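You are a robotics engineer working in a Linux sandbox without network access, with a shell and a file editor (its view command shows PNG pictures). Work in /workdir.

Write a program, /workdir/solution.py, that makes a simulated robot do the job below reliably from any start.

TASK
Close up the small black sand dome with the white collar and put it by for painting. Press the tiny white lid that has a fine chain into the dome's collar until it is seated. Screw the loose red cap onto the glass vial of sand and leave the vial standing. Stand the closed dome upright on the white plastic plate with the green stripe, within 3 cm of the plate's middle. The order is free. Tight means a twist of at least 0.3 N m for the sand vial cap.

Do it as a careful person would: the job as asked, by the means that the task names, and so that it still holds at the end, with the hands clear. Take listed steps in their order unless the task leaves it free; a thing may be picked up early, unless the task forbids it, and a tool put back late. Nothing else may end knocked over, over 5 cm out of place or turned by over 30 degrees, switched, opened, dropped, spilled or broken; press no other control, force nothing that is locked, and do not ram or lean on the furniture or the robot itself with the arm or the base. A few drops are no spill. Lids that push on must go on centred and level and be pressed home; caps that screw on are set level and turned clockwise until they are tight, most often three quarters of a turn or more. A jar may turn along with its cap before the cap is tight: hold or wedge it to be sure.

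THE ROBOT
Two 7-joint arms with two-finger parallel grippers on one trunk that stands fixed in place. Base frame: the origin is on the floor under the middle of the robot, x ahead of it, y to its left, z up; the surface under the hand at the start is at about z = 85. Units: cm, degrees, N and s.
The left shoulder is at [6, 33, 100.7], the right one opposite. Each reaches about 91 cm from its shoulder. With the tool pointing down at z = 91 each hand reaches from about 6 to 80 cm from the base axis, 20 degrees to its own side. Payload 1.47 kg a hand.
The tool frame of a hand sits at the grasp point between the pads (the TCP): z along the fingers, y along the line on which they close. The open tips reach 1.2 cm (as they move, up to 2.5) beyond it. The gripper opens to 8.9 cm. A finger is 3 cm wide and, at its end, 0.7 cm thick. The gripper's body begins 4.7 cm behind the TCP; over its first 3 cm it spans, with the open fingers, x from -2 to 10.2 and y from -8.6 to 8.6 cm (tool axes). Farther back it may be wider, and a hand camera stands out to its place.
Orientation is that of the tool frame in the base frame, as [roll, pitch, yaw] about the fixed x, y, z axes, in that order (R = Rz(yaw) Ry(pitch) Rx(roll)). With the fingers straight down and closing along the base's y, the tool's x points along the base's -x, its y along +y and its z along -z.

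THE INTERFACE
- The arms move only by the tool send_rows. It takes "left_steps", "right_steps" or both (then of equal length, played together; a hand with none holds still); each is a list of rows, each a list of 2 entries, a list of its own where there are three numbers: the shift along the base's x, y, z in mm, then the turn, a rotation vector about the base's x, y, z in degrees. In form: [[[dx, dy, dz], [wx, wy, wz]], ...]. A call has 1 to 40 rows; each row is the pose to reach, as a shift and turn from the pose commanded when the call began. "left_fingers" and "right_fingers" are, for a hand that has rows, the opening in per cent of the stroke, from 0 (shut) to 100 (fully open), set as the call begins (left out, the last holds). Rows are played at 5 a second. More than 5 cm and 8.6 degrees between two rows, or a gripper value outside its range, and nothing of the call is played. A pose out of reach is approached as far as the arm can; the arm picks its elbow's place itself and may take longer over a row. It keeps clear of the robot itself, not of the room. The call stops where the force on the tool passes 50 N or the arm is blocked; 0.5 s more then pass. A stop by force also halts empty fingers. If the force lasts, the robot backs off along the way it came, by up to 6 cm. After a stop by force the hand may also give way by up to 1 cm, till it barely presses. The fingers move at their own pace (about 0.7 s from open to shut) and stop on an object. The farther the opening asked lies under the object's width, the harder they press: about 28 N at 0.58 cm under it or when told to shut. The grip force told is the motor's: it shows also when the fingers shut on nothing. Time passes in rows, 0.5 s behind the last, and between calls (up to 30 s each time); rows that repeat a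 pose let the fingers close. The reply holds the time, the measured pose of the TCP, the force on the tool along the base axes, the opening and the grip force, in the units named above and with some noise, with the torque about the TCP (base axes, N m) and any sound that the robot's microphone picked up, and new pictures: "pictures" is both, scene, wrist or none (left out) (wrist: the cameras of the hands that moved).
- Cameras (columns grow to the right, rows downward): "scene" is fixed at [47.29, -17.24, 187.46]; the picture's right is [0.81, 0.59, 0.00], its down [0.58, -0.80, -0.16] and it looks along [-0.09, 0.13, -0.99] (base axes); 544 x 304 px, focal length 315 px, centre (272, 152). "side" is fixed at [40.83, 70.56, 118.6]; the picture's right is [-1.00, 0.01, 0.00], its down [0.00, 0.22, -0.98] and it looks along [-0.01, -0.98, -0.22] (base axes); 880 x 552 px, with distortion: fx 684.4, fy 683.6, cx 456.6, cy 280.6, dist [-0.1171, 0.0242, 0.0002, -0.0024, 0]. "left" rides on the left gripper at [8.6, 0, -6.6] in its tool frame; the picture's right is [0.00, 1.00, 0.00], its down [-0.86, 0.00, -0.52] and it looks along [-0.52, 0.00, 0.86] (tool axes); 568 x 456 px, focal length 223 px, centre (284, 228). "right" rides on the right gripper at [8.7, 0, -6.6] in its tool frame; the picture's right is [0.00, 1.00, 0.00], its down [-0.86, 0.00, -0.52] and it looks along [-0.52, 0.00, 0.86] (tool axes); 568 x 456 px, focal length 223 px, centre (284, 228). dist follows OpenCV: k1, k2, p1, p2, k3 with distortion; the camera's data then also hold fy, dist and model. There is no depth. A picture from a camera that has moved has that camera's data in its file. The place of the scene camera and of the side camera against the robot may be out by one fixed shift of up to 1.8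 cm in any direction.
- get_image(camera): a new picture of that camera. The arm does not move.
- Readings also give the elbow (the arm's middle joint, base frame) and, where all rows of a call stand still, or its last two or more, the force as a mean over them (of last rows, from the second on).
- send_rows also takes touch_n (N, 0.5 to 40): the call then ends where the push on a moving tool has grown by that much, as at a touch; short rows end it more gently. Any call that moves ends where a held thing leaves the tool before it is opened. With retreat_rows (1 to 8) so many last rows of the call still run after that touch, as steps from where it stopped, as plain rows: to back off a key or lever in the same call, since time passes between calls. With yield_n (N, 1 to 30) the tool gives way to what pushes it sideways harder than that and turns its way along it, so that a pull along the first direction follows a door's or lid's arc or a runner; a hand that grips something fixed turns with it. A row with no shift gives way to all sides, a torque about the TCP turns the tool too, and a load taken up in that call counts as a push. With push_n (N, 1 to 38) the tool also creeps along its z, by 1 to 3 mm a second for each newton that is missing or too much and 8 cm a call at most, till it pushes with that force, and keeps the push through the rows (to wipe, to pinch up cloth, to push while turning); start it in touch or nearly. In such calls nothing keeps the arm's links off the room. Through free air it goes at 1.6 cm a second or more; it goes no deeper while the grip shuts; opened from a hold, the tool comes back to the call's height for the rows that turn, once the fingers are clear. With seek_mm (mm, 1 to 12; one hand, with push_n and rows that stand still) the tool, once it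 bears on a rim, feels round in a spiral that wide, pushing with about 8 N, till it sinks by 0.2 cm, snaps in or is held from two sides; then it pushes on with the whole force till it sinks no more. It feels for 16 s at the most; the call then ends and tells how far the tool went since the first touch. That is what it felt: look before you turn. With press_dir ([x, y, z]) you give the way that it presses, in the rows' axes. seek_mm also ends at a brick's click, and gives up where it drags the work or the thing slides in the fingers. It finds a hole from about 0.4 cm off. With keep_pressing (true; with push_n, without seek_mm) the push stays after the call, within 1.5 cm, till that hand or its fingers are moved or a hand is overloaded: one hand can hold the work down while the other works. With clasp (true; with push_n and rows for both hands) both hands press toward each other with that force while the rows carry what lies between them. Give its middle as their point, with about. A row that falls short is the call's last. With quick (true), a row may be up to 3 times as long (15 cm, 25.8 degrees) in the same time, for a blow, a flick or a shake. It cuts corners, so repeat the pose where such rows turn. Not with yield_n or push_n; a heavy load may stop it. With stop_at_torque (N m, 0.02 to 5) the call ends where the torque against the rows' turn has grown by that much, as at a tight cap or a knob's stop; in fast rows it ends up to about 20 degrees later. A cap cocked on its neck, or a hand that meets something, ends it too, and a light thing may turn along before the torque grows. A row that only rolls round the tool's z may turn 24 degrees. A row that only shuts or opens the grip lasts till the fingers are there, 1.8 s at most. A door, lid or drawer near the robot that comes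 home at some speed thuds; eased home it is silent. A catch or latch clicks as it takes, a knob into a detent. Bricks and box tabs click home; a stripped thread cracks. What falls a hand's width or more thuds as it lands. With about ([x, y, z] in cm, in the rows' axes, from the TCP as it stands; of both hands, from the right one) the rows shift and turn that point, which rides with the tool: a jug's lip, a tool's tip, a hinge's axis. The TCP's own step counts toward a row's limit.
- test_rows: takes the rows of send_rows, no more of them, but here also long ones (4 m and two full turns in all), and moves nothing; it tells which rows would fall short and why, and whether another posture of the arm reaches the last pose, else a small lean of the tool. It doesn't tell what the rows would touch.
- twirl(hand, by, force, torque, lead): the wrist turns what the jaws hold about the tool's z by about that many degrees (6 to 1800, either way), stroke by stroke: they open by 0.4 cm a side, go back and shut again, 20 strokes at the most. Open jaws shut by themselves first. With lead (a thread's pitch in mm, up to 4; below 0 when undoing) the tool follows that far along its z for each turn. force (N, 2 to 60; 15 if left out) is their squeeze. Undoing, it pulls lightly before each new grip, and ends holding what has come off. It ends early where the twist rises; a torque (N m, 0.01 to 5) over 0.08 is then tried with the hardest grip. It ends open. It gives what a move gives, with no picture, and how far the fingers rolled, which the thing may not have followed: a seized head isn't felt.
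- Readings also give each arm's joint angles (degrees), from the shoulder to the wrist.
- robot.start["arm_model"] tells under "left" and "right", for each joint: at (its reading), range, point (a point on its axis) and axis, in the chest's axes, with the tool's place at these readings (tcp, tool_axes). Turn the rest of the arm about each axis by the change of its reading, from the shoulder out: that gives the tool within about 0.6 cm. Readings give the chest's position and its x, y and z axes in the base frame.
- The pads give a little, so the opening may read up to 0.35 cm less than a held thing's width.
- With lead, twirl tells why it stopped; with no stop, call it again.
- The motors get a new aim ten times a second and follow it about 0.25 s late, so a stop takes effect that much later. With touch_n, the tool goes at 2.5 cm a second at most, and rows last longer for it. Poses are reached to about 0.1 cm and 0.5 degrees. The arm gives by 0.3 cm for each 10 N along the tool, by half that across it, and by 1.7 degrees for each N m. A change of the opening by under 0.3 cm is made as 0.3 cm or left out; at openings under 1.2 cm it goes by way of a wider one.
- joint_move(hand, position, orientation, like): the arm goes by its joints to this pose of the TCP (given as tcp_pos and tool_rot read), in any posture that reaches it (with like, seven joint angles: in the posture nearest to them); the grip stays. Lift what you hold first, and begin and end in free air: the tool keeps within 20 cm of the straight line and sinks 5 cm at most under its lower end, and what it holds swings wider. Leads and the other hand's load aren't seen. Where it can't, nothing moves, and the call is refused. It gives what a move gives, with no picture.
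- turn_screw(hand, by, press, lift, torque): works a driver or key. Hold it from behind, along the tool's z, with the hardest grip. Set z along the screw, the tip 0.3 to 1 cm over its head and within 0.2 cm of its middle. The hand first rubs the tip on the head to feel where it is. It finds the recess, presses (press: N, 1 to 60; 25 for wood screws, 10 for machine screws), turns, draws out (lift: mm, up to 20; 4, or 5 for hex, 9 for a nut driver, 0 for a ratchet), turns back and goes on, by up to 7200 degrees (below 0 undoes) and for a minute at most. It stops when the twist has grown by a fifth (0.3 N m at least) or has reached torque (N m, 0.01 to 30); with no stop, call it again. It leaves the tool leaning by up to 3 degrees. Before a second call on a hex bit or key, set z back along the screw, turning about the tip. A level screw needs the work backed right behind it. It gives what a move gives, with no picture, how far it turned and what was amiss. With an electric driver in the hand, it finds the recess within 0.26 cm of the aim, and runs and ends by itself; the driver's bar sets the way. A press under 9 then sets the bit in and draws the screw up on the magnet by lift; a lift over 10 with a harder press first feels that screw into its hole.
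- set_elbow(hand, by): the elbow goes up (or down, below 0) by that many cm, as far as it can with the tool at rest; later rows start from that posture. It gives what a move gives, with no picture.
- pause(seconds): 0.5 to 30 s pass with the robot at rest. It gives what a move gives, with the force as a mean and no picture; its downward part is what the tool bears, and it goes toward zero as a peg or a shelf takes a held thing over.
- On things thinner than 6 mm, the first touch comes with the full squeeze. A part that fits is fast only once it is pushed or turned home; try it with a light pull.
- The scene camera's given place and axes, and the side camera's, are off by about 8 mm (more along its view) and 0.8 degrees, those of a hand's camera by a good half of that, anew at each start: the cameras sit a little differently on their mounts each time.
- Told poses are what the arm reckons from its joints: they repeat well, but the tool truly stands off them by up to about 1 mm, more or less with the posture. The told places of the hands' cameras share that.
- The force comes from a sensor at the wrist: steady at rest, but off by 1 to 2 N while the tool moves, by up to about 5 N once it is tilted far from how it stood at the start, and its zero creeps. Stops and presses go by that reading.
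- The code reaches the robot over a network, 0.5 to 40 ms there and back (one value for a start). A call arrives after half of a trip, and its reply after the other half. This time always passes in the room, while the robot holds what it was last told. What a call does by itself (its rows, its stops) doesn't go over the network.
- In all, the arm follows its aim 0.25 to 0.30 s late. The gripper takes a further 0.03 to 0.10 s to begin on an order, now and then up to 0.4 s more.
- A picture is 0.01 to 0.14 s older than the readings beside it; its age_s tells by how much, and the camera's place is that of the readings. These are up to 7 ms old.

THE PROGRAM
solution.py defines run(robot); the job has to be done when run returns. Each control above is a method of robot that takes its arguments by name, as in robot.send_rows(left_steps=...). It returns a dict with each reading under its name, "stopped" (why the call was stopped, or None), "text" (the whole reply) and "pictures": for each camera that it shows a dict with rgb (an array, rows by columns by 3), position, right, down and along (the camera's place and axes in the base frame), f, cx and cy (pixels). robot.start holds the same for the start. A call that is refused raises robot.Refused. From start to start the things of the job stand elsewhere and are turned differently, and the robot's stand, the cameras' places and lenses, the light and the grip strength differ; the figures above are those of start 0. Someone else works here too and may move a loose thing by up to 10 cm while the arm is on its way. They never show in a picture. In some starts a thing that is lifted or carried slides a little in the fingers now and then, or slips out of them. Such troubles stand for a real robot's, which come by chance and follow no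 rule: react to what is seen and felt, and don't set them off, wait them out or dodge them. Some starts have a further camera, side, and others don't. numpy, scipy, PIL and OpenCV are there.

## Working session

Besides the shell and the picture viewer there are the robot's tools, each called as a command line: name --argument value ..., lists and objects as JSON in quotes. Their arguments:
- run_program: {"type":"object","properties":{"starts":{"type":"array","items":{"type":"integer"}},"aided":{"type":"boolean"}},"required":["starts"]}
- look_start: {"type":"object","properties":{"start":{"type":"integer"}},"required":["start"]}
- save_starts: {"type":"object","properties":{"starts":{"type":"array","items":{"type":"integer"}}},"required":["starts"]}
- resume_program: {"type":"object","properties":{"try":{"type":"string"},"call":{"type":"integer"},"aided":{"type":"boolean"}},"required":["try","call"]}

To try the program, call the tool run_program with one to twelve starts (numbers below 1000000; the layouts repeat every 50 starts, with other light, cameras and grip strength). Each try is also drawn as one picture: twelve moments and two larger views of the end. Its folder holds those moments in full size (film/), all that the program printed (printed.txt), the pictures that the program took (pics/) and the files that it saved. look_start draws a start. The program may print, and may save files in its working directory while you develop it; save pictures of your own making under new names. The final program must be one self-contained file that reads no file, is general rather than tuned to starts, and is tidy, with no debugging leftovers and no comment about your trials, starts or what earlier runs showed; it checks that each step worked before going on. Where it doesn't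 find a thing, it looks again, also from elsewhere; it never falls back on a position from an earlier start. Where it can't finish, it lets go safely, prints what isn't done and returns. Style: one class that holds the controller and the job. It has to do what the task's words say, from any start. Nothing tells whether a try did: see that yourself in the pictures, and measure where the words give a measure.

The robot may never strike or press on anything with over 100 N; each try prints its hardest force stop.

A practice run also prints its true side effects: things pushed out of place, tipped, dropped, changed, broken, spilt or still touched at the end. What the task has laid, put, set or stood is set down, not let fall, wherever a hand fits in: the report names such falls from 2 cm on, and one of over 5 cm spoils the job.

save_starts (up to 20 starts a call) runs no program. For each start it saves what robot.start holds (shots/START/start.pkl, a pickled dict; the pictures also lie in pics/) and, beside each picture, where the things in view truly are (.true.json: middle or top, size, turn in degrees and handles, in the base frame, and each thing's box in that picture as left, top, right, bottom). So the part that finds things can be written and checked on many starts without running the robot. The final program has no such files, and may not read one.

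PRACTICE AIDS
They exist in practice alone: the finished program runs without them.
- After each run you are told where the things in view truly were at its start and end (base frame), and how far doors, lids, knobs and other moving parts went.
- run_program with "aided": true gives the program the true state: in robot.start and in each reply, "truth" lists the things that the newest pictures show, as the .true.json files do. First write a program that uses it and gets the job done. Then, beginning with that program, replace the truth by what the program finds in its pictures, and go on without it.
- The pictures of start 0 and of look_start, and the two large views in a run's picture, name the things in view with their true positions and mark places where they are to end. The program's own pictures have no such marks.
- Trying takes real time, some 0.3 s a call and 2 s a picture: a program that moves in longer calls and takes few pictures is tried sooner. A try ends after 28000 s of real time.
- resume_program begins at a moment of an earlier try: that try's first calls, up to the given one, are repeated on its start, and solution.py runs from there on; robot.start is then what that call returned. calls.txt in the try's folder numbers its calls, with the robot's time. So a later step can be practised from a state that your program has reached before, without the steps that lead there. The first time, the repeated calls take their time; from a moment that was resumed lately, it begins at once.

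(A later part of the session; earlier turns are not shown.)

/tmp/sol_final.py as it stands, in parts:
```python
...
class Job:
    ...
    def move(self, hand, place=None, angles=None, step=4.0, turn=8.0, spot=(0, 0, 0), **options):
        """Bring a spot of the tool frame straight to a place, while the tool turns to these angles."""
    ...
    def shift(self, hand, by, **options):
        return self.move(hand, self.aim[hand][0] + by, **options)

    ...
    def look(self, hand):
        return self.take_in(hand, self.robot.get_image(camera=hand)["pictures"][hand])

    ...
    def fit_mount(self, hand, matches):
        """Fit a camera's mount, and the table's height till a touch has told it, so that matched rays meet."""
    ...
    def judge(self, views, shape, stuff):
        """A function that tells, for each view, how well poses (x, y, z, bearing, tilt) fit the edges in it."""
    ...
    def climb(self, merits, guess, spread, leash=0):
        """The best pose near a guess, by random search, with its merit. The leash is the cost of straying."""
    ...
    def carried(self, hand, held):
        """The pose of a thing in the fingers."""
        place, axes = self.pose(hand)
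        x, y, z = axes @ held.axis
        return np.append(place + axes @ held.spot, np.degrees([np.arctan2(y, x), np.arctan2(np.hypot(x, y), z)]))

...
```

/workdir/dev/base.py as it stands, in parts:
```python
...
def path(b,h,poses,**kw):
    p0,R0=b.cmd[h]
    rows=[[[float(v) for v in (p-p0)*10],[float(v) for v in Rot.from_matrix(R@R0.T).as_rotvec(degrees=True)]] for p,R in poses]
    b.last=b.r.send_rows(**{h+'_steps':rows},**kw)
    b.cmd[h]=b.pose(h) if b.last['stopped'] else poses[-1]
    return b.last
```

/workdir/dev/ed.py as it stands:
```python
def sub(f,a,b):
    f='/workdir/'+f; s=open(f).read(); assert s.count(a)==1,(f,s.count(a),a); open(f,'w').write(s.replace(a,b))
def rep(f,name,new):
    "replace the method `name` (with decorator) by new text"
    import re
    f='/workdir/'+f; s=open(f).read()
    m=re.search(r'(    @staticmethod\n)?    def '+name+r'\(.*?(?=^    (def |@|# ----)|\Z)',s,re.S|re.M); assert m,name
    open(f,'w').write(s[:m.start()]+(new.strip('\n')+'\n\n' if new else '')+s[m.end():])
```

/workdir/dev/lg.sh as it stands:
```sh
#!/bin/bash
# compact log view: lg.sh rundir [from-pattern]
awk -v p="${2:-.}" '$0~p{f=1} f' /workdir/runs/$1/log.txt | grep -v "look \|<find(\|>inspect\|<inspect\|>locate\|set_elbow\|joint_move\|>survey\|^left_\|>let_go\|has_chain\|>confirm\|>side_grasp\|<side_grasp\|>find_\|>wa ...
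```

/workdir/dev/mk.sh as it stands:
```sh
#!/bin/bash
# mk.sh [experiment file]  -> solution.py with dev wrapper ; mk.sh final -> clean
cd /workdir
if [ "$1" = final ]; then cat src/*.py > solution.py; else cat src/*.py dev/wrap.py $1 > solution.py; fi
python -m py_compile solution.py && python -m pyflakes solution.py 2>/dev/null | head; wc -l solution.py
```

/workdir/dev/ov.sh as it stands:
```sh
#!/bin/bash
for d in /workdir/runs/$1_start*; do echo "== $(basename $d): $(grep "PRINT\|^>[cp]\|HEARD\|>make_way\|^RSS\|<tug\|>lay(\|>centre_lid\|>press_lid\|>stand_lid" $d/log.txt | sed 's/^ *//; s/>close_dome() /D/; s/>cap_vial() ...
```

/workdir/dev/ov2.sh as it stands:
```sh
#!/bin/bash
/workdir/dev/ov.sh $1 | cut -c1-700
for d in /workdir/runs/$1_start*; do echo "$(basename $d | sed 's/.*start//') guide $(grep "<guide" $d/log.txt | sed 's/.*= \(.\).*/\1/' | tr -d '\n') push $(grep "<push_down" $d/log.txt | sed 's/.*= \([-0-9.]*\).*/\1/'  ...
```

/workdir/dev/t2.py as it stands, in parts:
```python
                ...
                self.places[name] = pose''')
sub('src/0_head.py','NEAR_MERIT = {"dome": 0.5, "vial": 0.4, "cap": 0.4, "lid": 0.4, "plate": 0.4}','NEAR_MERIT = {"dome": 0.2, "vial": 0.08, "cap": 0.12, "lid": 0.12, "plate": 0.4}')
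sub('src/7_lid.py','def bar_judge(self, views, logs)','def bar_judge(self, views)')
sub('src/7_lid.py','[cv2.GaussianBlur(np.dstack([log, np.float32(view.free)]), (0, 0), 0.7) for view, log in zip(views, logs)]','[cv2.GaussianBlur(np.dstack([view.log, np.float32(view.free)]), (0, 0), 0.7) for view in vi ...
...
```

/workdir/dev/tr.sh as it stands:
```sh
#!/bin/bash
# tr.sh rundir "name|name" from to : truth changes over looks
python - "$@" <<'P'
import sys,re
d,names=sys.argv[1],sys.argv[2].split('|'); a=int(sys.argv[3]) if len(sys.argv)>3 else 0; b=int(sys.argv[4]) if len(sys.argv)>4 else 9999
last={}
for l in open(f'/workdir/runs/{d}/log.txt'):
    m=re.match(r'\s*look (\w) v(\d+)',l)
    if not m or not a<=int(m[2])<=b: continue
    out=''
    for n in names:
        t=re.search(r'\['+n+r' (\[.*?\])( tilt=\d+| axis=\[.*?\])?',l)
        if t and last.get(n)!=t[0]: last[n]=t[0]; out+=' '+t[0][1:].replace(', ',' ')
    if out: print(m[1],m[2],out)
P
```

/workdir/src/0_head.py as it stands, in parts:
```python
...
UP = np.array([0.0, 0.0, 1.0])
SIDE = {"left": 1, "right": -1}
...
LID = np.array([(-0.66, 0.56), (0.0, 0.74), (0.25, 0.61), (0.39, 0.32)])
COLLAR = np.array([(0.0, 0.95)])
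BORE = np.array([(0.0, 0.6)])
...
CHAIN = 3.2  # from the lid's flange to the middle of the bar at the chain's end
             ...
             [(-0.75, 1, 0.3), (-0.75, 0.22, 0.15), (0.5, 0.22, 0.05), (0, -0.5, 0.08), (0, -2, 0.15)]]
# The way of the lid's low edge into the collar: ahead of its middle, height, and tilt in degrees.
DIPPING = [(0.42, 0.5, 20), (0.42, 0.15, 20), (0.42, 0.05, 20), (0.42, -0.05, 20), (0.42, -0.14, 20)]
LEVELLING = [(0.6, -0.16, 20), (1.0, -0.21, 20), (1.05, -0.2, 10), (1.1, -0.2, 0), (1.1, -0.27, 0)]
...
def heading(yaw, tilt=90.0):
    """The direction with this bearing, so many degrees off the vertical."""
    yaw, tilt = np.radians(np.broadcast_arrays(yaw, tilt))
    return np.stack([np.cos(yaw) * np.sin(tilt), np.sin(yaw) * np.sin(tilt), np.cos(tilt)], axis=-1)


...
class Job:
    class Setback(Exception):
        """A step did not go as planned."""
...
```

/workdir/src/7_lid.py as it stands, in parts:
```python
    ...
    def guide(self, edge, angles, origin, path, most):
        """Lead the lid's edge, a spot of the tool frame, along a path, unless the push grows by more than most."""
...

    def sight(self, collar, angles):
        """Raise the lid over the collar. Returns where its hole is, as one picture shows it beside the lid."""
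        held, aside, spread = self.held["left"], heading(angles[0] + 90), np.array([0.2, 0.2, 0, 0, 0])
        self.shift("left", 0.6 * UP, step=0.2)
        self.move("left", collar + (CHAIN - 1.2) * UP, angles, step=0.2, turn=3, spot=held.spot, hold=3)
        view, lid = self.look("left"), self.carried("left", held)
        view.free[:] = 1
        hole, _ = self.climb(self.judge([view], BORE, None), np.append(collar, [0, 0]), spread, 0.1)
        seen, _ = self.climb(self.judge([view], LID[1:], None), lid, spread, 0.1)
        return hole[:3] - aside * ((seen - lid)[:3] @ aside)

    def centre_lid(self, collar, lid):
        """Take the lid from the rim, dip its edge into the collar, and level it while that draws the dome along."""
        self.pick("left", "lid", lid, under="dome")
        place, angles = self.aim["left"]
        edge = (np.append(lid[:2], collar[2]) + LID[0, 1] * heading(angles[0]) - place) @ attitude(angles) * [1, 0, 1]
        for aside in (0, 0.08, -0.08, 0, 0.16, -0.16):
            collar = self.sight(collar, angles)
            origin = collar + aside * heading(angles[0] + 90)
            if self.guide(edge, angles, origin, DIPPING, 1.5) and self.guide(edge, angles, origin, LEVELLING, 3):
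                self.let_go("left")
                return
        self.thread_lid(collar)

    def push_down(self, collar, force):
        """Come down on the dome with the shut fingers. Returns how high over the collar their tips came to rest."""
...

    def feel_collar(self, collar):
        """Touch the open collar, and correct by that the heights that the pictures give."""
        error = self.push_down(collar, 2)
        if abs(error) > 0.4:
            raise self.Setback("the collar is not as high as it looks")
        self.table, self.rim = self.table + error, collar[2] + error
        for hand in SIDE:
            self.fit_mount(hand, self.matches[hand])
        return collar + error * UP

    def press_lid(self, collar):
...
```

```bash
cd /workdir; python - <<'E'
import sys; sys.path.insert(0,'dev')
from ed import *
rep('src/7_lid.py','guide','''    def guide(self, edge, angles, origin):
        """Lead the lid's edge, a spot of the tool frame, into the collar. Returns whether it met nothing hard."""
        pushes = []
        for along, height, tilt, most in ENTRY:
            place = origin + along * heading(angles[0]) + height * UP
            self.move("left", place, angles - [0, tilt, 0], step=0.04, turn=1.5, spot=edge, hold=3)
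            pushes.append(self.state["left_contact_force"][2])
            if pushes[-1] > pushes[0] + most:
                return False
        return True
''')
rep('src/7_lid.py','sight','''    def sight(self, collar, angles):
        """Raise the lid over the collar. Returns where that is, as one picture shows it beside the lid."""
        held, aside, spread = self.held["left"], heading(angles[0] + 90), np.array([0.25, 0.25, 0, 0, 0])
        self.shift("left", 0.6 * UP, step=0.2)
        self.move("left", collar + (CHAIN - 1.2) * UP, angles, step=0.2, turn=3, spot=held.spot, hold=3)
        view, lid = self.look("left"), self.carried("left", held)
        view.free[:] = 1
        bore, ring = self.judge([view], BORE, None), self.judge([view], COLLAR, "white")
        hole, _ = self.climb(lambda poses: bore(poses) + ring(poses), np.append(collar, [0, 0]), spread, 0.05)
        seen, _ = self.climb(self.judge([view], LID[1:], None), lid, spread, 0.1)
        return hole[:3] - aside * np.clip((seen - lid)[:3] @ aside, -0.12, 0.12)
''')
sub('src/7_lid.py','''            origin = collar + aside * heading(angles[0] + 90)
            if self.guide(edge, angles, origin, DIPPING, 1.5) and self.guide(edge, angles, origin, LEVELLING, 3):
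''','''            if self.guide(edge, angles, collar + aside * heading(angles[0] + 90)):
''')
sub('src/7_lid.py',"(0, 0.08, -0.08, 0, 0.16, -0.16)","(0, 0.08, -0.08, 0, 0.15, -0.15)")
s=open('src/0_head.py').read()
a=s.index("# The way of the lid's low edge"); b=s.index("PITCH =")
s=s[:a]+'''# The way of the lid's low edge into the collar: ahead of its middle, height, tilt in degrees, and the most push.
ENTRY = [(0.42, 0.5, 20, 0), (0.42, 0.15, 20, 1.5), (0.42, 0.05, 20, 1.5), (0.42, -0.04, 20, 1.5), (0.6, -0.12, 20, 3.5),
         (1.0, -0.17, 20, 3.5), (1.05, -0.19, 10, 3.5), (1.1, -0.21, 0, 2.2), (1.1, -0.27, 0, 3)]
'''+s[b:]
open('src/0_head.py','w').write(s)
E
awk 'length>120{print FILENAME": "length}' src/*.py; cat src/8_vial.py
```

```text
src/0_head.py: 121
    # ---- the vial ----

    def side_grasp(self, vial):
        """How the left hand can hold the vial from the side and leave the right wrist room to turn, with the cost."""
        options = []
        for yaw in np.arange(203 - self.inward("right", vial), self.inward("left", vial) - 25, 3):
            angles = np.array([yaw, -75, 0])
            place = vial[:3] + 3.6 * UP - 1.6 * attitude(angles)[:, 2]
            cramped = max(0, self.spare_reach("left", place + 6 * heading(yaw), angles) - 33)
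            options.append((place, angles, (140 - yaw) / 30 + cramped / 2 + 20 * max(0, -self.ease("right", vial, 12))))
        self.map_room(("vial", "cap"))
        grasp = self.choose("left", 4.5, options, way=None)
        self.map_room()
        return grasp

    def hold_vial(self, vial, place, angles):
        self.travel("left", place + 6 * heading(angles[0]), angles, 4.5)
        self.confirm("left", "vial", vial)
        if self.move("left", place, step=0.4, touch_n=6):
            raise self.Setback("something is in the way of the vial")
        self.fingers("left", 3.2)
        self.fingers("left", 0)
        if not self.holds("left", "vial"):
            raise self.Setback("the fingers missed the vial")

    def set_cap(self, vial, angles):
        """Feel for the vial's rim with the held cap, then for its neck, and leave the cap on the thread."""
        place = vial[:3] + 7.15 * UP - attitude(angles) @ self.held["right"].spot
        self.travel("right", place + 2 * UP + 0.6 * attitude(angles)[:, 1], angles)
        if not self.shift("right", -3 * UP, step=0.08, touch_n=2):
            raise self.Setback("the cap did not meet the vial")
        if not self.feel_in("right", np.append(place[:2], self.pose("right")[0][2]), 0.2):
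            raise self.Setback("the cap does not go over the vial's neck")
        self.held["right"].free = False
        self.shift("right", -UP, step=0.08, touch_n=3)
        self.let_go("right")

    def examine_cap(self, vial, yaws):
        """The pose of the cap on the vial, as the right camera sees it."""
        views = []
        for yaw in yaws:
            self.move("right", vial[:3] + 12 * UP, np.array([yaw, 0, 0]), gap=6)
            views.append(self.look("right"))
        merits = self.judge(views, CAP, "red")
        found = [self.climb(merits, np.append(vial[:3] + 6.7 * UP, [bearing, 0]), np.array([0.2, 0.2, 0.2, 30, 5]))
                 for bearing in (0, 60, 120)]
        cap, merit = max(found, key=lambda fitted: fitted[1])
        if merit < 0.25:
            raise self.Setback("the cap is not on the vial")
        return cap

    def tighten(self, cap, first, last):
        """Turn the cap clockwise in strokes between two yaws, and in small steps once it is snug, till it is tight."""
        thing, snug = THINGS["cap"], False
        place = cap[:3] + (tip_reach(thing.width) - thing.depth) * UP
        self.move("right", place + 2 * UP, np.array([first, 0, 0]), gap=3.8)
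        if self.move("right", place, step=0.2, touch_n=3):
            raise self.Setback("something is in the way of the cap")
        for _ in range(int(480 / (first - last)) + 1):
            slack = self.state["right_ft_torque"][2]
            self.fingers("right", 0)
            if not self.holds("right", "cap"):
                raise self.Setback("the fingers missed the cap")
            if not snug:
                end = place - PITCH * (first - last) / 360 * UP
                snug = self.move("right", end, np.array([last, 0, 0]), turn=4, stop_at_torque=0.15)
            if snug:
                for step in range(int((self.aim["right"][1][0] - last + 3) / 1.4)):
                    self.move("right", angles=self.aim["right"][1] - [1.4, 0, 0], hold=2)
                    twist = self.state["right_ft_torque"][2] - slack
                    if twist >= TWIST:
                        print(f"The cap holds against a twist of {twist:.2f} N m.")
                        return
                    if step > 4 and twist < 0.12:
                        snug = False
                        break
            place = place - PITCH * (first - self.aim["right"][1][0]) / 360 * UP
            self.fingers("right", 3.8)
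            self.move("right", place, np.array([first, 0, 0]))
        raise self.Setback("the cap does not get tight")

    def cap_vial(self):
        """One round of capping the vial. Returns whether it stands there with its cap tight."""
        vial = self.locate("left", "vial")
        capped = self.shows(vial[:3] + 7.1 * UP, "red")
        if capped and self.tight:
            return True
        place, angles, hindrance = self.side_grasp(vial)
        if hindrance > HINDRANCE:
            plate = self.locate("right", "plate")
            self.make_way(lambda: self.side_grasp(self.places["vial"])[2], dome=[(plate, -20)], vial=[])
            return False
        middle = angles[0] - 360
        first, last = middle + 40, max(middle - 40, -150 - self.inward("right", vial))
        level = np.array([(first + last) / 2, 0, 0])
        if not capped:
            self.take("right", "cap")
        self.travel("right", vial[:3] - 15 * heading(middle) + 11 * UP, level)
        self.hold_vial(vial, place, angles)
        if not capped:
            self.set_cap(vial, level)
        cap = self.examine_cap(vial, (last, level[0], first))
        if abs(cap[4]) > 9 or cap[2] > self.table + 7.0:
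            self.pick("right", "cap", cap, under="vial", yaws=[level[0]])
            raise self.Setback("the cap does not sit on the thread")
        self.tighten(cap, first, last)
        self.let_go("right")
        self.tight = self.examine_cap(vial, (last, level[0], first))[2] < self.table + 6.7
        self.park("right")
        self.let_go("left")
        return False
```

```bash
cd /workdir; python - <<'E'
import sys; sys.path.insert(0,'dev')
from ed import *
rep('src/7_lid.py','feel_collar','''    def feel_collar(self, collar):
        """Touch the open collar, and correct by that the heights that the pictures give."""
        error = np.clip(self.push_down(collar, 2), -0.5, 0.5)
        self.table, self.rim = self.table + error, collar[2] + error
        for hand in SIDE:
            self.fit_mount(hand, self.matches[hand])
        if abs(error) > 0.3:
            raise self.Setback("the collar is not as high as it looked")
        return collar + error * UP
''')
sub('src/0_head.py','''ENTRY = [(0.42, 0.5, 20, 0), (0.42, 0.15, 20, 1.5), (0.42, 0.05, 20, 1.5), (0.42, -0.04, 20, 1.5), (0.6, -0.12, 20, 3.5),
         (1.0, -0.17, 20, 3.5), (1.05, -0.19, 10, 3.5), (1.1, -0.21, 0, 2.2), (1.1, -0.27, 0, 3)]
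''','''ENTRY = [(0.42, 0.5, 20, 0), (0.42, 0.15, 20, 1.5), (0.42, 0.05, 20, 1.5), (0.42, -0.04, 20, 1.5),
         (0.6, -0.12, 20, 3.5), (1.0, -0.17, 20, 3.5), (1.05, -0.19, 10, 3.5), (1.1, -0.21, 0, 2.2), (1.1, -0.27, 0, 3)]
''')
E
awk 'length>120{print FILENAME": "length}' src/*.py; dev/mk.sh
```

```text
1448 solution.py
```

run_program --starts '[161,166,167,168,169,170,171,172]' --aided true

```text
start 161: the program ran to its end; ended at 827 s after 361 calls; force stops 0; side effects: none; picture: runs/088_start161/film.png
truly, at the start (base frame, cm): sand dome middle [39.6, -3.4, 87.2], turned 10.0 degrees; sand vial middle [47.6, -8.1, 88.3], turned -149.0 degrees; styrene plate middle [36.7, -29.1, 85.2], turned 84.0 degrees; brass wire offcut middle [56.0, -3.5, 85.2], turned -88.0 degrees; ruled memo pad middle [64.7, 13.5, 85.2], turned -128.0 degrees; steam dome middle [69.4, 10.6, 89.4], turned -124.0 degrees; sand vial cap middle [51.0, -23.0, 85.5], turned -90.0 degrees; pin vice middle [56.7, -15.3, 85.4], turned 84.0 degrees; red marking pen middle [63.7, 22.6, 85.3], turned 136.0 degrees; chained dome lid middle [68.6, 16.3, 86.0], turned 19.0 degrees; glue cap middle [72.2, 18.7, 92.0], turned -78.0 degrees; needle file middle [56.7, 33.5, 85.1], turned -86.0 degrees; small parts bag middle [67.4, 21.4, 85.2]; glue bottle middle [72.2, 18.7, 89.1], turned -78.0 degrees; cement brush cap middle [75.6, 13.7, 88.3], turned -94.0 degrees; fine paint brush middle [60.0, -27.3, 85.3], turned 82.0 degrees
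truly, at the end (base frame, cm): sand dome middle [41.3, -34.8, 87.5], turned 4.0 degrees; sand vial middle [47.5, -8.0, 88.3], turned -154.0 degrees; styrene plate middle [41.3, -34.7, 85.2], turned 83.0 degrees; chained dome lid middle [41.4, -34.8, 89.5], turned -119.0 degrees; needle file middle [56.7, 33.5, 85.1], turned -86.0 degrees; lid blank middle [58.0, 44.0, 85.5], turned -90.0 degrees; sanding block middle [61.0, -45.0, 86.5], turned -82.0 degrees; lid blank middle [59.5, 48.5, 85.5], turned -90.0 degrees; raw lid casting middle [58.0, 53.5, 85.7], turned -90.0 degrees; fine paint brush middle [60.0, -27.3, 85.3], turned 82.0 degrees; silicone lid mould middle [63.0, 35.0, 86.6], turned -90.0 degrees; sand vial cap middle [47.5, -8.0, 91.4], turned -137.0 degrees; raw lid casting middle [59.5, 57.5, 85.7], turned -90.0 degrees; part-a bottle cap middle [71.5, 45.0, 95.8], turned -80.0 degrees; soft dusting brush middle [64.5, -29.0, 85.5], turned 96.0 degrees; pin vice middle [56.7, -15.3, 85.4], turned 84.0 degrees
truly, parts that move: parts box lid turns from 0 (shut) to 105 (open) degrees: -0 at the start, -0 to -0 on the way, -0 at the end; smokebox door turns from 0 (shut) to 100 (open) degrees: 0 at the start, 0 to 0 on the way, 0 at the end; leading wheels turns from 0 (shut) to 360 (open) degrees: -0 at the start, -0 to -0 on the way, -0 at the end; lid chain toggle turns from 0 (shut) to 110 (open) degrees: -9.2 at the start, -45.9 to 4.4 on the way, -43.3 at the end; first lid chain link turns from 0 (shut) to 110 (open) degrees: -46.9 at the start, -49.6 to -38.9 on the way, -44.7 at the end; second lid chain link turns from 0 (shut) to 110 (open) degrees: 0.3 at the start, -0.1 to 0.3 on the way, -0 at the end
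The lid snapped in and stands 0.64 cm over the collar.
The cap holds against a twist of 0.39 N m.
The dome stands 0.0 cm from the plate's middle.
All done.

start 166: the program ran to its end; ended at 708 s after 299 calls; force stops 0; side effects: none; picture: runs/088_start166/film.png
truly, at the start (base frame, cm): sand dome middle [41.8, -5.2, 87.2], turned 130.0 degrees; sand vial middle [51.0, 12.7, 88.3], turned -172.0 degrees; styrene plate middle [38.7, -17.4, 85.2], turned -2.0 degrees; sand vial cap middle [51.0, -23.0, 85.5], turned -90.0 degrees; brass wire offcut middle [56.0, -3.5, 85.2], turned -88.0 degrees; pin vice middle [56.7, -15.3, 85.4], turned 84.0 degrees; ruled memo pad middle [64.7, 13.5, 85.2], turned -128.0 degrees; steam dome middle [69.4, 10.6, 89.4], turned -124.0 degrees; red marking pen middle [63.7, 22.6, 85.3], turned 136.0 degrees; needle file middle [56.7, 33.5, 85.1], turned -86.0 degrees; lid chain toggle middle [66.9, 15.4, 85.6], turned to -9.2 degrees (shut 0.0, open 110.0); glue cap middle [72.2, 18.7, 92.0], turned -78.0 degrees; chained dome lid middle [68.6, 16.3, 86.0], turned 19.0 degrees; fine paint brush middle [59.9, -27.3, 85.3], turned 82.0 degrees; small parts bag middle [67.4, 21.4, 85.2]; glue bottle middle [72.2, 18.7, 89.1], turned -78.0 degrees
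truly, at the end (base frame, cm): sand dome middle [38.7, -17.3, 87.5], turned 130.0 degrees; sand vial middle [50.8, 12.6, 88.3], turned -174.0 degrees; styrene plate middle [38.7, -17.4, 85.2], turned -2.0 degrees; chained dome lid middle [38.7, -17.3, 89.5], turned -112.0 degrees; lid chain toggle middle [38.5, -17.5, 86.6], turned to -45.1 degrees (shut 0.0, open 110.0); needle file middle [56.7, 33.5, 85.1], turned -86.0 degrees; sand vial cap middle [50.8, 12.6, 91.4], turned -69.0 degrees; sanding block middle [61.0, -45.0, 86.5], turned -82.0 degrees; fine paint brush middle [59.9, -27.3, 85.3], turned 82.0 degrees; soft dusting brush middle [64.5, -29.0, 85.5], turned 96.0 degrees; pin vice middle [56.7, -15.3, 85.4], turned 84.0 degrees
truly, parts that move: lid chain toggle turns from 0 (shut) to 110 (open) degrees: -9.2 at the start, -46.2 to 10.8 on the way, -45.1 at the end; parts box lid turns from 0 (shut) to 105 (open) degrees: -0 at the start, -0 to -0 on the way, -0 at the end; smokebox door turns from 0 (shut) to 100 (open) degrees: 0 at the start, 0 to 0 on the way, 0 at the end; locomotive bell turns from 0 (shut) to 50 (open) degrees: 0 at the start, 0 to 0 on the way, 0 at the end; leading wheels turns from 0 (shut) to 360 (open) degrees: -0 at the start, -0 to -0 on the way, -0 at the end; first lid chain link turns from 0 (shut) to 110 (open) degrees: -50.9 at the start, -57.7 to -44.8 on the way, -49.7 at the end
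The lid snapped in and stands 0.67 cm over the collar.
The cap holds against a twist of 0.38 N m.
The dome stands 0.1 cm from the plate's middle.
All done.

start 167: the program ran to its end; ended at 672 s after 279 calls; force stops 0; side effects: none; picture: runs/088_start167/film.png
truly, at the start (base frame, cm): sand dome middle [44.7, 7.1, 87.2], turned -101.0 degrees; sand vial middle [58.1, 7.2, 88.3], turned 52.0 degrees; styrene plate middle [43.6, -17.9, 85.2], turned 31.0 degrees; sand vial cap middle [56.0, -23.0, 85.5], turned -90.0 degrees; pin vice middle [61.7, -15.3, 85.4], turned 84.0 degrees; brass wire offcut middle [61.0, -3.5, 85.2], turned -88.0 degrees; needle file middle [61.7, 33.5, 85.1], turned -86.0 degrees; fine paint brush middle [64.9, -27.4, 85.3], turned 82.0 degrees
truly, at the end (base frame, cm): sand dome middle [43.9, -17.9, 87.5], turned -99.0 degrees; sand vial middle [57.5, 7.1, 88.3], turned 48.0 degrees; styrene plate middle [43.6, -17.9, 85.2], turned 31.0 degrees; chained dome lid middle [43.8, -18.0, 89.5], turned -111.0 degrees; lid chain toggle middle [43.7, -18.2, 86.5], turned to -0.0 degrees (shut 0.0, open 110.0); needle file middle [61.7, 33.5, 85.1], turned -86.0 degrees; lid blank middle [63.0, 44.0, 85.5], turned -90.0 degrees; lid blank middle [64.5, 48.5, 85.5], turned -90.0 degrees; sanding block middle [66.0, -45.0, 86.5], turned -82.0 degrees; raw lid casting middle [63.0, 53.5, 85.7], turned -90.0 degrees; fine paint brush middle [64.9, -27.4, 85.3], turned 82.0 degrees
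truly, parts that move: lid chain toggle turns from 0 (shut) to 110 (open) degrees: -9.2 at the start, -25.5 to 16.9 on the way, -0 at the end; smokebox door turns from 0 (shut) to 100 (open) degrees: 0 at the start, 0 to 0 on the way, 0 at the end; leading wheels turns from 0 (shut) to 360 (open) degrees: -0 at the start, -0 to -0 on the way, -0 at the end; parts box lid turns from 0 (shut) to 105 (open) degrees: -0 at the start, -0 to -0 on the way, -0 at the end; first lid chain link turns from 0 (shut) to 110 (open) degrees: -45 at the start, -48.4 to -44.8 on the way, -44.8 at the end
The lid snapped in and stands 0.68 cm over the collar.
The cap holds against a twist of 0.38 N m.
The dome stands 0.1 cm from the plate's middle.
All done.

start 168: the program ran to its end; ended at 680 s after 287 calls; force stops 0; side effects: none; picture: runs/088_start168/film.png
truly, at the start (base frame, cm): sand dome middle [40.3, 7.2, 87.2], turned -152.0 degrees; sand vial middle [56.3, -30.1, 88.3], turned -57.0 degrees; styrene plate middle [43.5, -34.0, 85.2], turned -87.0 degrees; brass wire offcut middle [61.0, -3.5, 85.2], turned -88.0 degrees; sand vial cap middle [56.0, -23.0, 85.5], turned -90.0 degrees; pin vice middle [61.7, -15.3, 85.4], turned 84.0 degrees; ruled memo pad middle [69.7, 13.5, 85.2], turned -128.0 degrees; steam dome middle [74.4, 10.6, 89.4], turned -124.0 degrees; lid chain toggle middle [71.9, 15.4, 85.6], turned to -9.2 degrees (shut 0.0, open 110.0); red marking pen middle [68.7, 22.6, 85.3], turned 136.0 degrees; needle file middle [61.7, 33.5, 85.1], turned -86.0 degrees; chained dome lid middle [73.6, 16.3, 86.0], turned 19.0 degrees; fine paint brush middle [64.9, -27.4, 85.3], turned 82.0 degrees; glue cap middle [77.2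, 18.7, 92.0], turned -78.0 degrees; small parts bag middle [72.4, 21.4, 85.2]
truly, at the end (base frame, cm): sand dome middle [43.7, -33.9, 87.5], turned -160.0 degrees; sand vial middle [56.3, -30.1, 88.3], turned -57.0 degrees; styrene plate middle [43.4, -34.0, 85.2], turned -87.0 degrees; chained dome lid middle [43.6, -33.9, 89.5], turned -113.0 degrees; lid chain toggle middle [43.5, -34.1, 86.5], turned to -1.1 degrees (shut 0.0, open 110.0); sand vial cap middle [56.3, -30.1, 91.4], turned -105.0 degrees; needle file middle [61.7, 33.5, 85.1], turned -86.0 degrees; sanding block middle [66.0, -45.0, 86.5], turned -82.0 degrees; fine paint brush middle [64.9, -27.4, 85.3], turned 82.0 degrees
truly, parts that move: lid chain toggle turns from 0 (shut) to 110 (open) degrees: -9.2 at the start, -22.6 to 21.2 on the way, -1.1 at the end; smokebox door turns from 0 (shut) to 100 (open) degrees: 0 at the start, 0 to 0 on the way, 0 at the end; locomotive bell turns from 0 (shut) to 50 (open) degrees: 0 at the start, 0 to 0 on the way, 0 at the end; leading wheels turns from 0 (shut) to 360 (open) degrees: -0 at the start, -0 to -0 on the way, -0 at the end; parts box lid turns from 0 (shut) to 105 (open) degrees: -0 at the start, -0 to -0 on the way, -0 at the end; bench lamp switch turns from -24 (shut) to 24 (open) degrees: 24 at the start, 24 to 24 on the way, 24 at the end; near coupling rod turns from 0 (shut) to 360 (open) degrees: 0 at the start, 0 to 0 on the way, 0 at the end
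The lid snapped in and stands 0.66 cm over the collar.
The cap holds against a twist of 0.39 N m.
The dome stands 0.1 cm from the plate's middle.
All done.

start 169: the program ran to its end; ended at 758 s after 316 calls; force stops 0; side effects: none; picture: runs/088_start169/film.png
truly, at the start (base frame, cm): sand dome middle [41.2, 9.4, 87.2], turned -169.0 degrees; sand vial middle [46.1, 17.9, 88.3], turned 99.0 degrees; styrene plate middle [42.3, -8.2, 85.2], turned -163.0 degrees; sand vial cap middle [51.0, -18.0, 85.5], turned -90.0 degrees; pin vice middle [56.7, -10.3, 85.4], turned 84.0 degrees; brass wire offcut middle [56.0, 1.5, 85.2], turned -88.0 degrees; needle file middle [56.7, 38.5, 85.1], turned -86.0 degrees; fine paint brush middle [59.9, -22.3, 85.3], turned 82.0 degrees; red marking pen middle [63.7, 27.6, 85.3], turned 136.0 degrees; ruled memo pad middle [64.7, 18.5, 85.2], turned -128.0 degrees; engine black jar lid middle [70.0, -13.0, 88.8], turned -90.0 degrees; silicone lid mould middle [63.0, 40.0, 86.6], turned -90.0 degrees; glue cap middle [72.2, 23.7, 92.0], turned -78.0 degrees; steam dome middle [69.4, 15.6, 89.4], turned -124.0 degrees; small parts bag middle [67.4, 26.4, 85.2]; soft dusting brush middle [64.5, -24.0, 85.5], turned 96.0 degrees
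truly, at the end (base frame, cm): sand dome middle [42.4, -8.1, 87.5], turned -173.0 degrees; sand vial middle [46.1, 18.0, 88.3], turned 98.0 degrees; styrene plate middle [42.3, -8.2, 85.2], turned -163.0 degrees; sand vial cap middle [46.1, 18.0, 91.4], turned -83.0 degrees; needle file middle [56.7, 38.5, 85.1], turned -86.0 degrees; lid blank middle [58.0, 49.0, 85.5], turned -90.0 degrees; sanding block middle [61.0, -40.0, 86.5], turned -82.0 degrees; silicone lid mould middle [63.0, 40.0, 86.6], turned -90.0 degrees; chained dome lid middle [42.3, -8.1, 89.5], turned -48.0 degrees; lid blank middle [59.5, 53.5, 85.5], turned -90.0 degrees; raw lid casting middle [58.0, 58.5, 85.7], turned -90.0 degrees; fine paint brush middle [59.9, -22.3, 85.3], turned 82.0 degrees; part-a bottle cap middle [71.5, 50.0, 95.8], turned -80.0 degrees; red marking pen middle [63.7, 27.6, 85.3], turned 136.0 degrees; raw lid casting middle [59.5, 62.5, 85.7], turned -90.0 degrees
truly, parts that move: parts box lid turns from 0 (shut) to 105 (open) degrees: -0 at the start, -0 to -0 on the way, -0 at the end; smokebox door turns from 0 (shut) to 100 (open) degrees: 0 at the start, 0 to 0 on the way, 0 at the end; first driving wheels turns from 0 (shut) to 360 (open) degrees: -0 at the start, -0 to -0 on the way, -0 at the end; leading wheels turns from 0 (shut) to 360 (open) degrees: -0 at the start, -0 to -0 on the way, -0 at the end; lid chain toggle turns from 0 (shut) to 110 (open) degrees: -9.2 at the start, -20.5 to 64.1 on the way, -18.4 at the end; first lid chain link turns from 0 (shut) to 110 (open) degrees: -43.5 at the start, -44 to -43.4 on the way, -44 at the end
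The lid snapped in and stands 0.68 cm over the collar.
The cap holds against a twist of 0.41 N m.
The dome stands 0.1 cm from the plate's middle.
All done.

start 170: the program ran to its end; ended at 870 s after 366 calls; force stops 0; side effects: none; picture: runs/088_start170/film.png
truly, at the start (base frame, cm): sand dome middle [43.5, -0.6, 87.2], turned -80.0 degrees; sand vial middle [50.1, -30.8, 88.3], turned -161.0 degrees; styrene plate middle [39.8, -38.4, 85.2], turned 166.0 degrees; brass wire offcut middle [56.0, -3.5, 85.2], turned -88.0 degrees; sand vial cap middle [51.0, -23.0, 85.5], turned -90.0 degrees; ruled memo pad middle [64.7, 13.5, 85.2], turned -128.0 degrees; steam dome middle [69.4, 10.6, 89.4], turned -124.0 degrees; red marking pen middle [63.7, 22.6, 85.3], turned 136.0 degrees; pin vice middle [56.7, -15.3, 85.4], turned 84.0 degrees; chained dome lid middle [68.6, 16.3, 86.0], turned 19.0 degrees; glue cap middle [72.2, 18.7, 92.0], turned -78.0 degrees; fine paint brush middle [59.9, -27.3, 85.3], turned 82.0 degrees; needle file middle [56.7, 33.5, 85.1], turned -86.0 degrees; small parts bag middle [67.4, 21.4, 85.2]; sanding block middle [61.0, -45.0, 86.5], turned -82.0 degrees; glue bottle middle [72.2, 18.7, 89.1], turned -78.0 degrees
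truly, at the end (base frame, cm): sand dome middle [39.9, -38.3, 87.5], turned -82.0 degrees; sand vial middle [50.0, -30.8, 88.3], turned -161.0 degrees; styrene plate middle [39.8, -38.4, 85.2], turned 166.0 degrees; chained dome lid middle [39.9, -38.3, 89.5], turned -55.0 degrees; sand vial cap middle [50.0, -30.8, 91.4], turned -85.0 degrees; needle file middle [56.7, 33.5, 85.1], turned -86.0 degrees; lid blank middle [58.0, 44.0, 85.5], turned -90.0 degrees; sanding block middle [61.0, -45.0, 86.5], turned -82.0 degrees; lid blank middle [59.5, 48.5, 85.5], turned -90.0 degrees; raw lid casting middle [58.0, 53.5, 85.7], turned -90.0 degrees; fine paint brush middle [59.9, -27.3, 85.3], turned 82.0 degrees; silicone lid mould middle [63.0, 35.0, 86.6], turned -90.0 degrees; raw lid casting middle [59.5, 57.5, 85.7], turned -90.0 degrees; part-a bottle cap middle [71.5, 45.0, 95.8], turned -80.0 degrees; soft dusting brush middle [64.5, -29.0, 85.5], turned 96.0 degrees; pin vice middle [56.7, -15.3, 85.4], turned 84.0 degrees
truly, parts that move: parts box lid turns from 0 (shut) to 105 (open) degrees: -0 at the start, -0 to -0 on the way, -0 at the end; smokebox door turns from 0 (shut) to 100 (open) degrees: 0 at the start, 0 to 0 on the way, 0 at the end; leading wheels turns from 0 (shut) to 360 (open) degrees: -0 at the start, -0 to -0 on the way, -0 at the end; lid chain toggle turns from 0 (shut) to 110 (open) degrees: -9.2 at the start, -10.6 to 32.5 on the way, 5.4 at the end; first lid chain link turns from 0 (shut) to 110 (open) degrees: -46.8 at the start, -46.8 to -46.1 on the way, -46.7 at the end; bench lamp switch turns from -24 (shut) to 24 (open) degrees: 24 at the start, 24 to 24 on the way, 24 at the end; near coupling rod turns from 0 (shut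) to 360 (open) degrees: 0 at the start, 0 to 0 on the way, 0 at the end
The lid snapped in and stands 0.64 cm over the collar.
The cap holds against a twist of 0.39 N m.
The dome stands 0.1 cm from the plate's middle.
All done.

start 171: the program ran to its end; ended at 702 s after 287 calls; force stops 0; side effects: none; picture: runs/088_start171/film.png
truly, at the start (base frame, cm): sand dome middle [44.2, 6.0, 87.2], turned -97.0 degrees; sand vial middle [51.4, -17.8, 88.3], turned 148.0 degrees; styrene plate middle [34.9, -20.3, 85.2], turned 62.0 degrees; sand vial cap middle [51.0, -13.0, 85.5], turned -90.0 degrees; fine paint brush middle [60.0, -17.3, 85.3], turned 82.0 degrees; sanding block middle [61.0, -35.0, 86.5], turned -82.0 degrees; soft dusting brush middle [64.5, -19.0, 85.5], turned 96.0 degrees; pin vice middle [56.7, -5.3, 85.4], turned 84.0 degrees; brass wire offcut middle [56.0, 6.5, 85.2], turned -88.0 degrees; engine black jar lid middle [70.0, -8.0, 88.8], turned -90.0 degrees; engine black paint jar middle [70.0, -8.0, 87.0], turned -90.0 degrees; brush pot middle [77.0, -20.0, 88.7], turned -90.0 degrees; steam dome middle [69.4, 20.6, 89.4], turned -124.0 degrees; ruled memo pad middle [64.7, 23.5, 85.2], turned -128.0 degrees; bench rag middle [64.3, -52.2, 85.1], its own corners [[56.7, -44.6, 85.1], [57.8, -60.3, 85.2], [71.6, -59.7, 85.1], [70.4, -44.0, 85.1]], 100% lying open; lid chain toggle middle [66.9, 25.5, 85.6], turned to -9.2 degrees (shut 0.0, open 110.0)
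truly, at the end (base frame, cm): sand dome middle [35.1, -20.1, 87.5], turned -103.0 degrees; sand vial middle [51.4, -17.7, 88.3], turned 142.0 degrees; styrene plate middle [34.9, -20.3, 85.2], turned 62.0 degrees; chained dome lid middle [35.1, -20.2, 89.5], turned -115.0 degrees; lid chain toggle middle [34.9, -20.4, 86.5], turned to 0.1 degrees (shut 0.0, open 110.0); sand vial cap middle [51.4, -17.7, 91.4], turned -151.0 degrees; needle file middle [56.7, 43.5, 85.1], turned -86.0 degrees; sanding block middle [61.0, -35.0, 86.5], turned -82.0 degrees; silicone lid mould middle [63.0, 45.0, 86.6], turned -90.0 degrees; red marking pen middle [63.7, 32.6, 85.3], turned 136.0 degrees; bench rag middle [64.3, -52.2, 85.1], its own corners [[56.7, -44.6, 85.1], [57.8, -60.3, 85.2], [71.6, -59.7, 85.1], [70.4, -44.0, 85.1]], 100% lying open; fine paint brush middle [60.0, -17.3, 85.3], turned 82.0 degrees
truly, parts that move: lid chain toggle turns from 0 (shut) to 110 (open) degrees: -9.2 at the start, -30.3 to 7.9 on the way, 0.1 at the end; locomotive bell turns from 0 (shut) to 50 (open) degrees: 0 at the start, 0 to 0 on the way, 0 at the end; smokebox door turns from 0 (shut) to 100 (open) degrees: 0 at the start, 0 to 0 on the way, 0 at the end; parts box lid turns from 0 (shut) to 105 (open) degrees: -0 at the start, -0 to -0 on the way, -0 at the end; first lid chain link turns from 0 (shut) to 110 (open) degrees: -49.8 at the start, -54.4 to -49.8 on the way, -49.8 at the end; bench lamp switch turns from -24 (shut) to 24 (open) degrees: 24 at the start, 24 to 24 on the way, 24 at the end
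The lid snapped in and stands 0.66 cm over the collar.
The cap holds against a twist of 0.38 N m.
The dome stands 0.1 cm from the plate's middle.
All done.

start 172: the program ran to its end; ended at 686 s after 282 calls; force stops 0; side effects: none; picture: runs/088_start172/film.png
truly, at the start (base frame, cm): sand dome middle [45.0, -11.7, 87.2], turned 112.0 degrees; sand vial middle [43.0, -21.8, 88.3], turned 51.0 degrees; styrene plate middle [36.9, 1.2, 85.2], turned 113.0 degrees; sand vial cap middle [51.0, -23.0, 85.5], turned -90.0 degrees; pin vice middle [56.7, -15.3, 85.4], turned 84.0 degrees; brass wire offcut middle [56.0, -3.5, 85.2], turned -88.0 degrees; fine paint brush middle [59.9, -27.3, 85.3], turned 82.0 degrees; soft dusting brush middle [64.5, -29.0, 85.5], turned 96.0 degrees; engine black jar lid middle [70.0, -18.0, 88.8], turned -90.0 degrees
truly, at the end (base frame, cm): sand dome middle [36.9, 1.2, 87.5], turned 118.0 degrees; sand vial middle [42.9, -21.8, 88.3], turned 50.0 degrees; styrene plate middle [36.9, 1.2, 85.2], turned 113.0 degrees; sand vial cap middle [42.9, -21.8, 91.4], turned -105.0 degrees; needle file middle [56.7, 33.5, 85.1], turned -86.0 degrees; lid blank middle [58.0, 44.0, 85.5], turned -90.0 degrees; sanding block middle [61.0, -45.0, 86.5], turned -82.0 degrees; lid blank middle [59.5, 48.5, 85.5], turned -90.0 degrees; raw lid casting middle [58.0, 53.5, 85.7], turned -90.0 degrees; fine paint brush middle [59.9, -27.3, 85.3], turned 82.0 degrees; silicone lid mould middle [63.0, 35.0, 86.6], turned -90.0 degrees; raw lid casting middle [59.5, 57.5, 85.7], turned -90.0 degrees; part-a bottle cap middle [71.5, 45.0, 95.8], turned -80.0 degrees; soft dusting brush middle [64.5, -29.0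, 85.5], turned 96.0 degrees; pin vice middle [56.7, -15.3, 85.4], turned 84.0 degrees; mixing cup middle [61.0, 62.5, 87.4], turned -90.0 degrees
truly, parts that move: parts box lid turns from 0 (shut) to 105 (open) degrees: -0 at the start, -0 to -0 on the way, -0 at the end; smokebox door turns from 0 (shut) to 100 (open) degrees: 0 at the start, 0 to 0 on the way, 0 at the end; leading wheels turns from 0 (shut) to 360 (open) degrees: -0 at the start, -0 to -0 on the way, -0 at the end; lid chain toggle turns from 0 (shut) to 110 (open) degrees: -9.2 at the start, -44.9 to 13 on the way, -38.8 at the end
The lid snapped in and stands 0.64 cm over the collar.
The cap holds against a twist of 0.39 N m.
The dome stands 0.0 cm from the plate's middle.
All done.
```

```bash
cd /workdir; dev/ov2.sh 088
```

```text
== 088_start161: D#24 !the collar is not as high as it looked D#47 tugF tugT stand D#131 centre D#158 press HEARD snap The lid snapped in and stands 0.64 cm over the collar. D#174 V#182 !(right hand): LEFT V#204 The cap holds against a twist of 0.39 N m. V#293 P#299 lay#341 P#345 The dome stands 0.0 cm from the plate's middle. All done. RSS 298 CPU 91.55626178 
== 088_start166: D#26 tugF tugT stand D#112 centre D#139 press HEARD snap The lid snapped in and stands 0.67 cm over the collar. D#155 V#163 The cap holds against a twist of 0.38 N m. V#235 P#241 lay#277 P#281 The dome stands 0.1 cm from the plate's middle. All done. RSS 300 CPU 87.312435244 
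== 088_start167: D#29 tugT stand D#95 centre D#122 press HEARD snap The lid snapped in and stands 0.68 cm over the collar. D#138 V#146 The cap holds against a twist of 0.38 N m. V#218 P#224 lay#260 P#264 The dome stands 0.1 cm from the plate's middle. All done. RSS 297 CPU 86.154377606 
== 088_start168: D#24 tugT stand D#100 centre D#127 press HEARD snap The lid snapped in and stands 0.66 cm over the collar. D#143 V#151 The cap holds against a twist of 0.39 N m. V#223 P#229 lay#268 P#272 The dome stands 0.1 cm from the plate's middle. All done. RSS 298 CPU 88.253314493 
== 088_start169: D#24 !(left hand): LEFT D#64 tugT stand D#121 centre D#148 press HEARD snap The lid snapped in and stands 0.68 cm over the collar. D#164 V#172 The cap holds against a twist of 0.41 N m. V#255 P#261 lay#297 P#301 The dome stands 0.1 cm from the plate's middle. All done. RSS 298 CPU 98.765789912 
== 088_start170: D#24 tugT stand D#83 press D#108 stand D#137 centre D#184 press HEARD snap The lid snapped in and stands 0.64 cm over the collar. D#200 V#208 The cap holds against a twist of 0.39 N m. V#280 P#287 lay#336 P#341 The dome stands 0.1 cm from the plate's middle. All done. RSS 299 CPU 91.627519629 
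== 088_start171: D#26 tugT stand D#90 centre D#117 press HEARD snap The lid snapped in and stands 0.66 cm over the collar. D#133 V#141 The cap holds against a twist of 0.38 N m. V#219 P#225 lay#266 P#270 The dome stands 0.1 cm from the plate's middle. All done. RSS 298 CPU 90.260088463 
== 088_start172: D#24 tugT stand D#88 centre D#115 press HEARD snap The lid snapped in and stands 0.64 cm over the collar. D#131 V#139 way#154 lay#170 V#174 The cap holds against a twist of 0.39 N m. V#253 P#259 The dome stands 0.0 cm from the plate's middle. All done. RSS 299 CPU 96.034062269 
161 guide T push 0.40 -0.01 0.62 0.64  rim 89.45  T 85.07 lid [41.4 -34.8 89.5] tilt=1 cap [47.5 -8.0 91.4] tilt=0
166 guide T push -0.10 0.66 0.67  rim 89.36  T 85.06 lid [38.7 -17.3 89.5] tilt=1 cap [50.8 12.6 91.4] tilt=0
167 guide T push 0.06 0.68 0.68  rim 89.37  T 85.02 lid [43.8 -18.0 89.5] tilt=1 cap [57.5 7.1 91.4] tilt=0
168 guide T push -0.10 0.65 0.66  rim 89.35  T 84.98 lid [43.6 -33.9 89.5] tilt=1 cap [56.3 -30.1 91.4] tilt=0
169 guide T push -0.22 -0.02 0.68 0.68  rim 89.42 89.4  T 85.07 lid [42.3 -8.1 89.5] tilt=1 cap [46.1 18.0 91.4] tilt=0
170 guide FFT push -0.03 1.09 1.09 1.05 1.09 0.63 0.64  rim 89.35  T 85.03 lid [39.9 -38.3 89.5] tilt=1 cap [50.0 -30.8 91.4] tilt=0
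171 guide T push 0.02 0.67 0.66  rim 89.35  T 85.03 lid [35.1 -20.2 89.5] tilt=1 cap [51.4 -17.7 91.4] tilt=0
172 guide T push 0.08 0.64 0.64  rim 89.39  T 85.08 lid [36.9 1.2 89.5] tilt=0 cap [42.9 -21.8 91.4] tilt=0
```

```bash
cd /workdir; ls runs | tail -3; dev/lg.sh 088_start170 ">stand_lid" 200 | head -30; grep "look l" runs/088_start170/log.txt | sed 's/  */ /g; s/\[vial[^]]*\] tilt=0\]//; s/\[plate[^]]*\] tilt=0\]//; s/\[cap[^]]*\] tilt=0\]//' | awk '{n=substr($3,2)+0; if(n>70&&n<140)print}' | cut -c1-200
```

```text
088_start170
088_start171
088_start172
 >stand_lid((<v75>,<v77>,<v78>),[43.47 -0.73 89.35]) #78 t=240
 climb ([43.51 -0.62 91.45 -177.01 5.58],0.47)
 mv l #81 [43.96, 1.05, 91.65] [280. 13. -16.] F [0.1, -0.2, 0.7] Tz 0.01 g 1.41 17.0 stop 
<close_dome = False
>close_dome() #83 t=250
 <locate = [43.34 -0.93 89.47]
 <shows([43.34 -0.93 89.47],white) = True
 <lid_on_dome = [43.29 -0.97 89.94 141.08 0. ]
 >dome_hindrance() #92 t=268
 <choose(left,2.50,(([43.34 -0.93 92.08],[280 0 0],0))) = ([43.34 -0.93 92.08],[280 0 0],0.00)
 <choose(right,0,<88>) = ([33.52 -4.35 93.09],[-195 0 -55],0.00)
 <choose(right,0,<24>) = ([39.65 -10.65 93.09],[-145 0 -55],0.00)
 <dome_hindrance = 0.00
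 >press_lid([43.34 -0.93 89.35]) #92 t=268
 >push_down([43.34 -0.93 89.35],12) #92 t=268
 mv l #94 [43.34, -0.93, 93.37] [138. 0. 0.] F [0.2, 0.1, 0.5] Tz 0.0 g 0.0 20.4 
 mv l #95 [43.39, -0.97, 92.87] [138. -0. -0.] F [-0.5, 0.4, 2.0] Tz 0.0 g 0.0 20.8 stop 
 <push_down = 1.09
 >push_down([43.34 -0.93 89.35],20) #96 t=282
 mv l #98 [43.23, -0.86, 93.34] [138. 0. 0.] F [0.0, 0.0, 0.5] Tz 0.01 g 0.0 20.9 
 mv l #99 [43.36, -0.98, 92.87] [138. 0. 0.] F [-0.2, 0.5, 2.4] Tz 0.01 g 0.0 20.3 stop 
 <push_down = 1.09
 >push_down([43.34 -0.93 89.35],30) #100 t=293
 mv l #102 [43.24, -0.86, 93.29] [138. 0. 0.] F [-0.1, 0.5, 0.5] Tz 0.01 g 0.0 21.2 
 mv l #103 [43.57, -1.11, 92.83] [138. -1. -0.] F [-1.1, 0.7, 3.2] Tz 0.02 g 0.0 20.5 stop 
 <push_down = 1.05
 >push_down([43.34 -0.93 89.35],2) #104 t=305
 mv l #106 [43.39, -0.86, 93.34] [138. 0. 0.] F [0.0, 0.3, 0.5] Tz 0.02 g 0.0 20.5 
 mv l #107 [43.34, -0.93, 92.87] [138. -0. 0.] F [-0.4, 0.3, 0.9] Tz 0.01 g 0.0 20.5 stop 
 <push_down = 1.09
 look l v78 [ 43.7 0.9 92.8 280. 13.8 -9.8] [dome [43.4, -0.7, 87.2] tilt=0]   [lid [43.6, -0.5, 91.1] tilt=2] 
 look l v86 [ 44. -3.7 94.5 280. 0. 0. ] [dome [43.4, -0.8, 87.2] tilt=0]   [lid [43.3, -0.9, 89.7] tilt=30] 
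 look l v88 [ 40.7 -1.8 94.5 200. 0. 0. ] [dome [43.4, -0.8, 87.2] tilt=0]   [lid [43.3, -0.9, 89.7] tilt=30] 
 look l v90 [ 42. 1.9 94.5 120. 0. 0. ] [dome [43.4, -0.8, 87.2] tilt=0]   [lid [43.3, -0.9, 89.7] tilt=30] 
 look l v92 [45.8 1.2 94.5 40. 0. 0. ] [dome [43.4, -0.8, 87.2] tilt=0]   [lid [43.3, -0.9, 89.7] tilt=30] 
 look l v110 [45.6 1. 94.5 40. 0. 0. ] [dome [43.9, -1.2, 87.2] tilt=0]   [lid [43.8, -1.3, 89.6] tilt=27] 
 look l v112 [ 41.8 1.7 94.5 120. 0. 0. ] [dome [43.9, -1.2, 87.2] tilt=0]   [lid [43.8, -1.3, 89.6] tilt=26] 
 look l v114 [ 40.5 -2. 94.5 200. 0. 0. ] [dome [43.9, -1.2, 87.2] tilt=0]   [lid [43.8, -1.3, 89.6] tilt=26] 
 look l v116 [ 43.9 -3.9 94.5 280. 0. 0. ] [dome [43.9, -1.2, 87.2] tilt=0]   [lid [43.8, -1.3, 89.6] tilt=26] 
 look l v128 [ 43.9 -1.4 93.5 280. 0.2 -0.1] [dome [44.0, -1.2, 87.2] tilt=0]   [lid [43.9, -1.3, 91.1] tilt=26] 
 look l v132 [ 43.9 -1.4 93.5 280. 0.2 -0.1] [dome [44.0, -1.2, 87.2] tilt=0]   [lid [43.9, -1.3, 91.1] tilt=26] 
```

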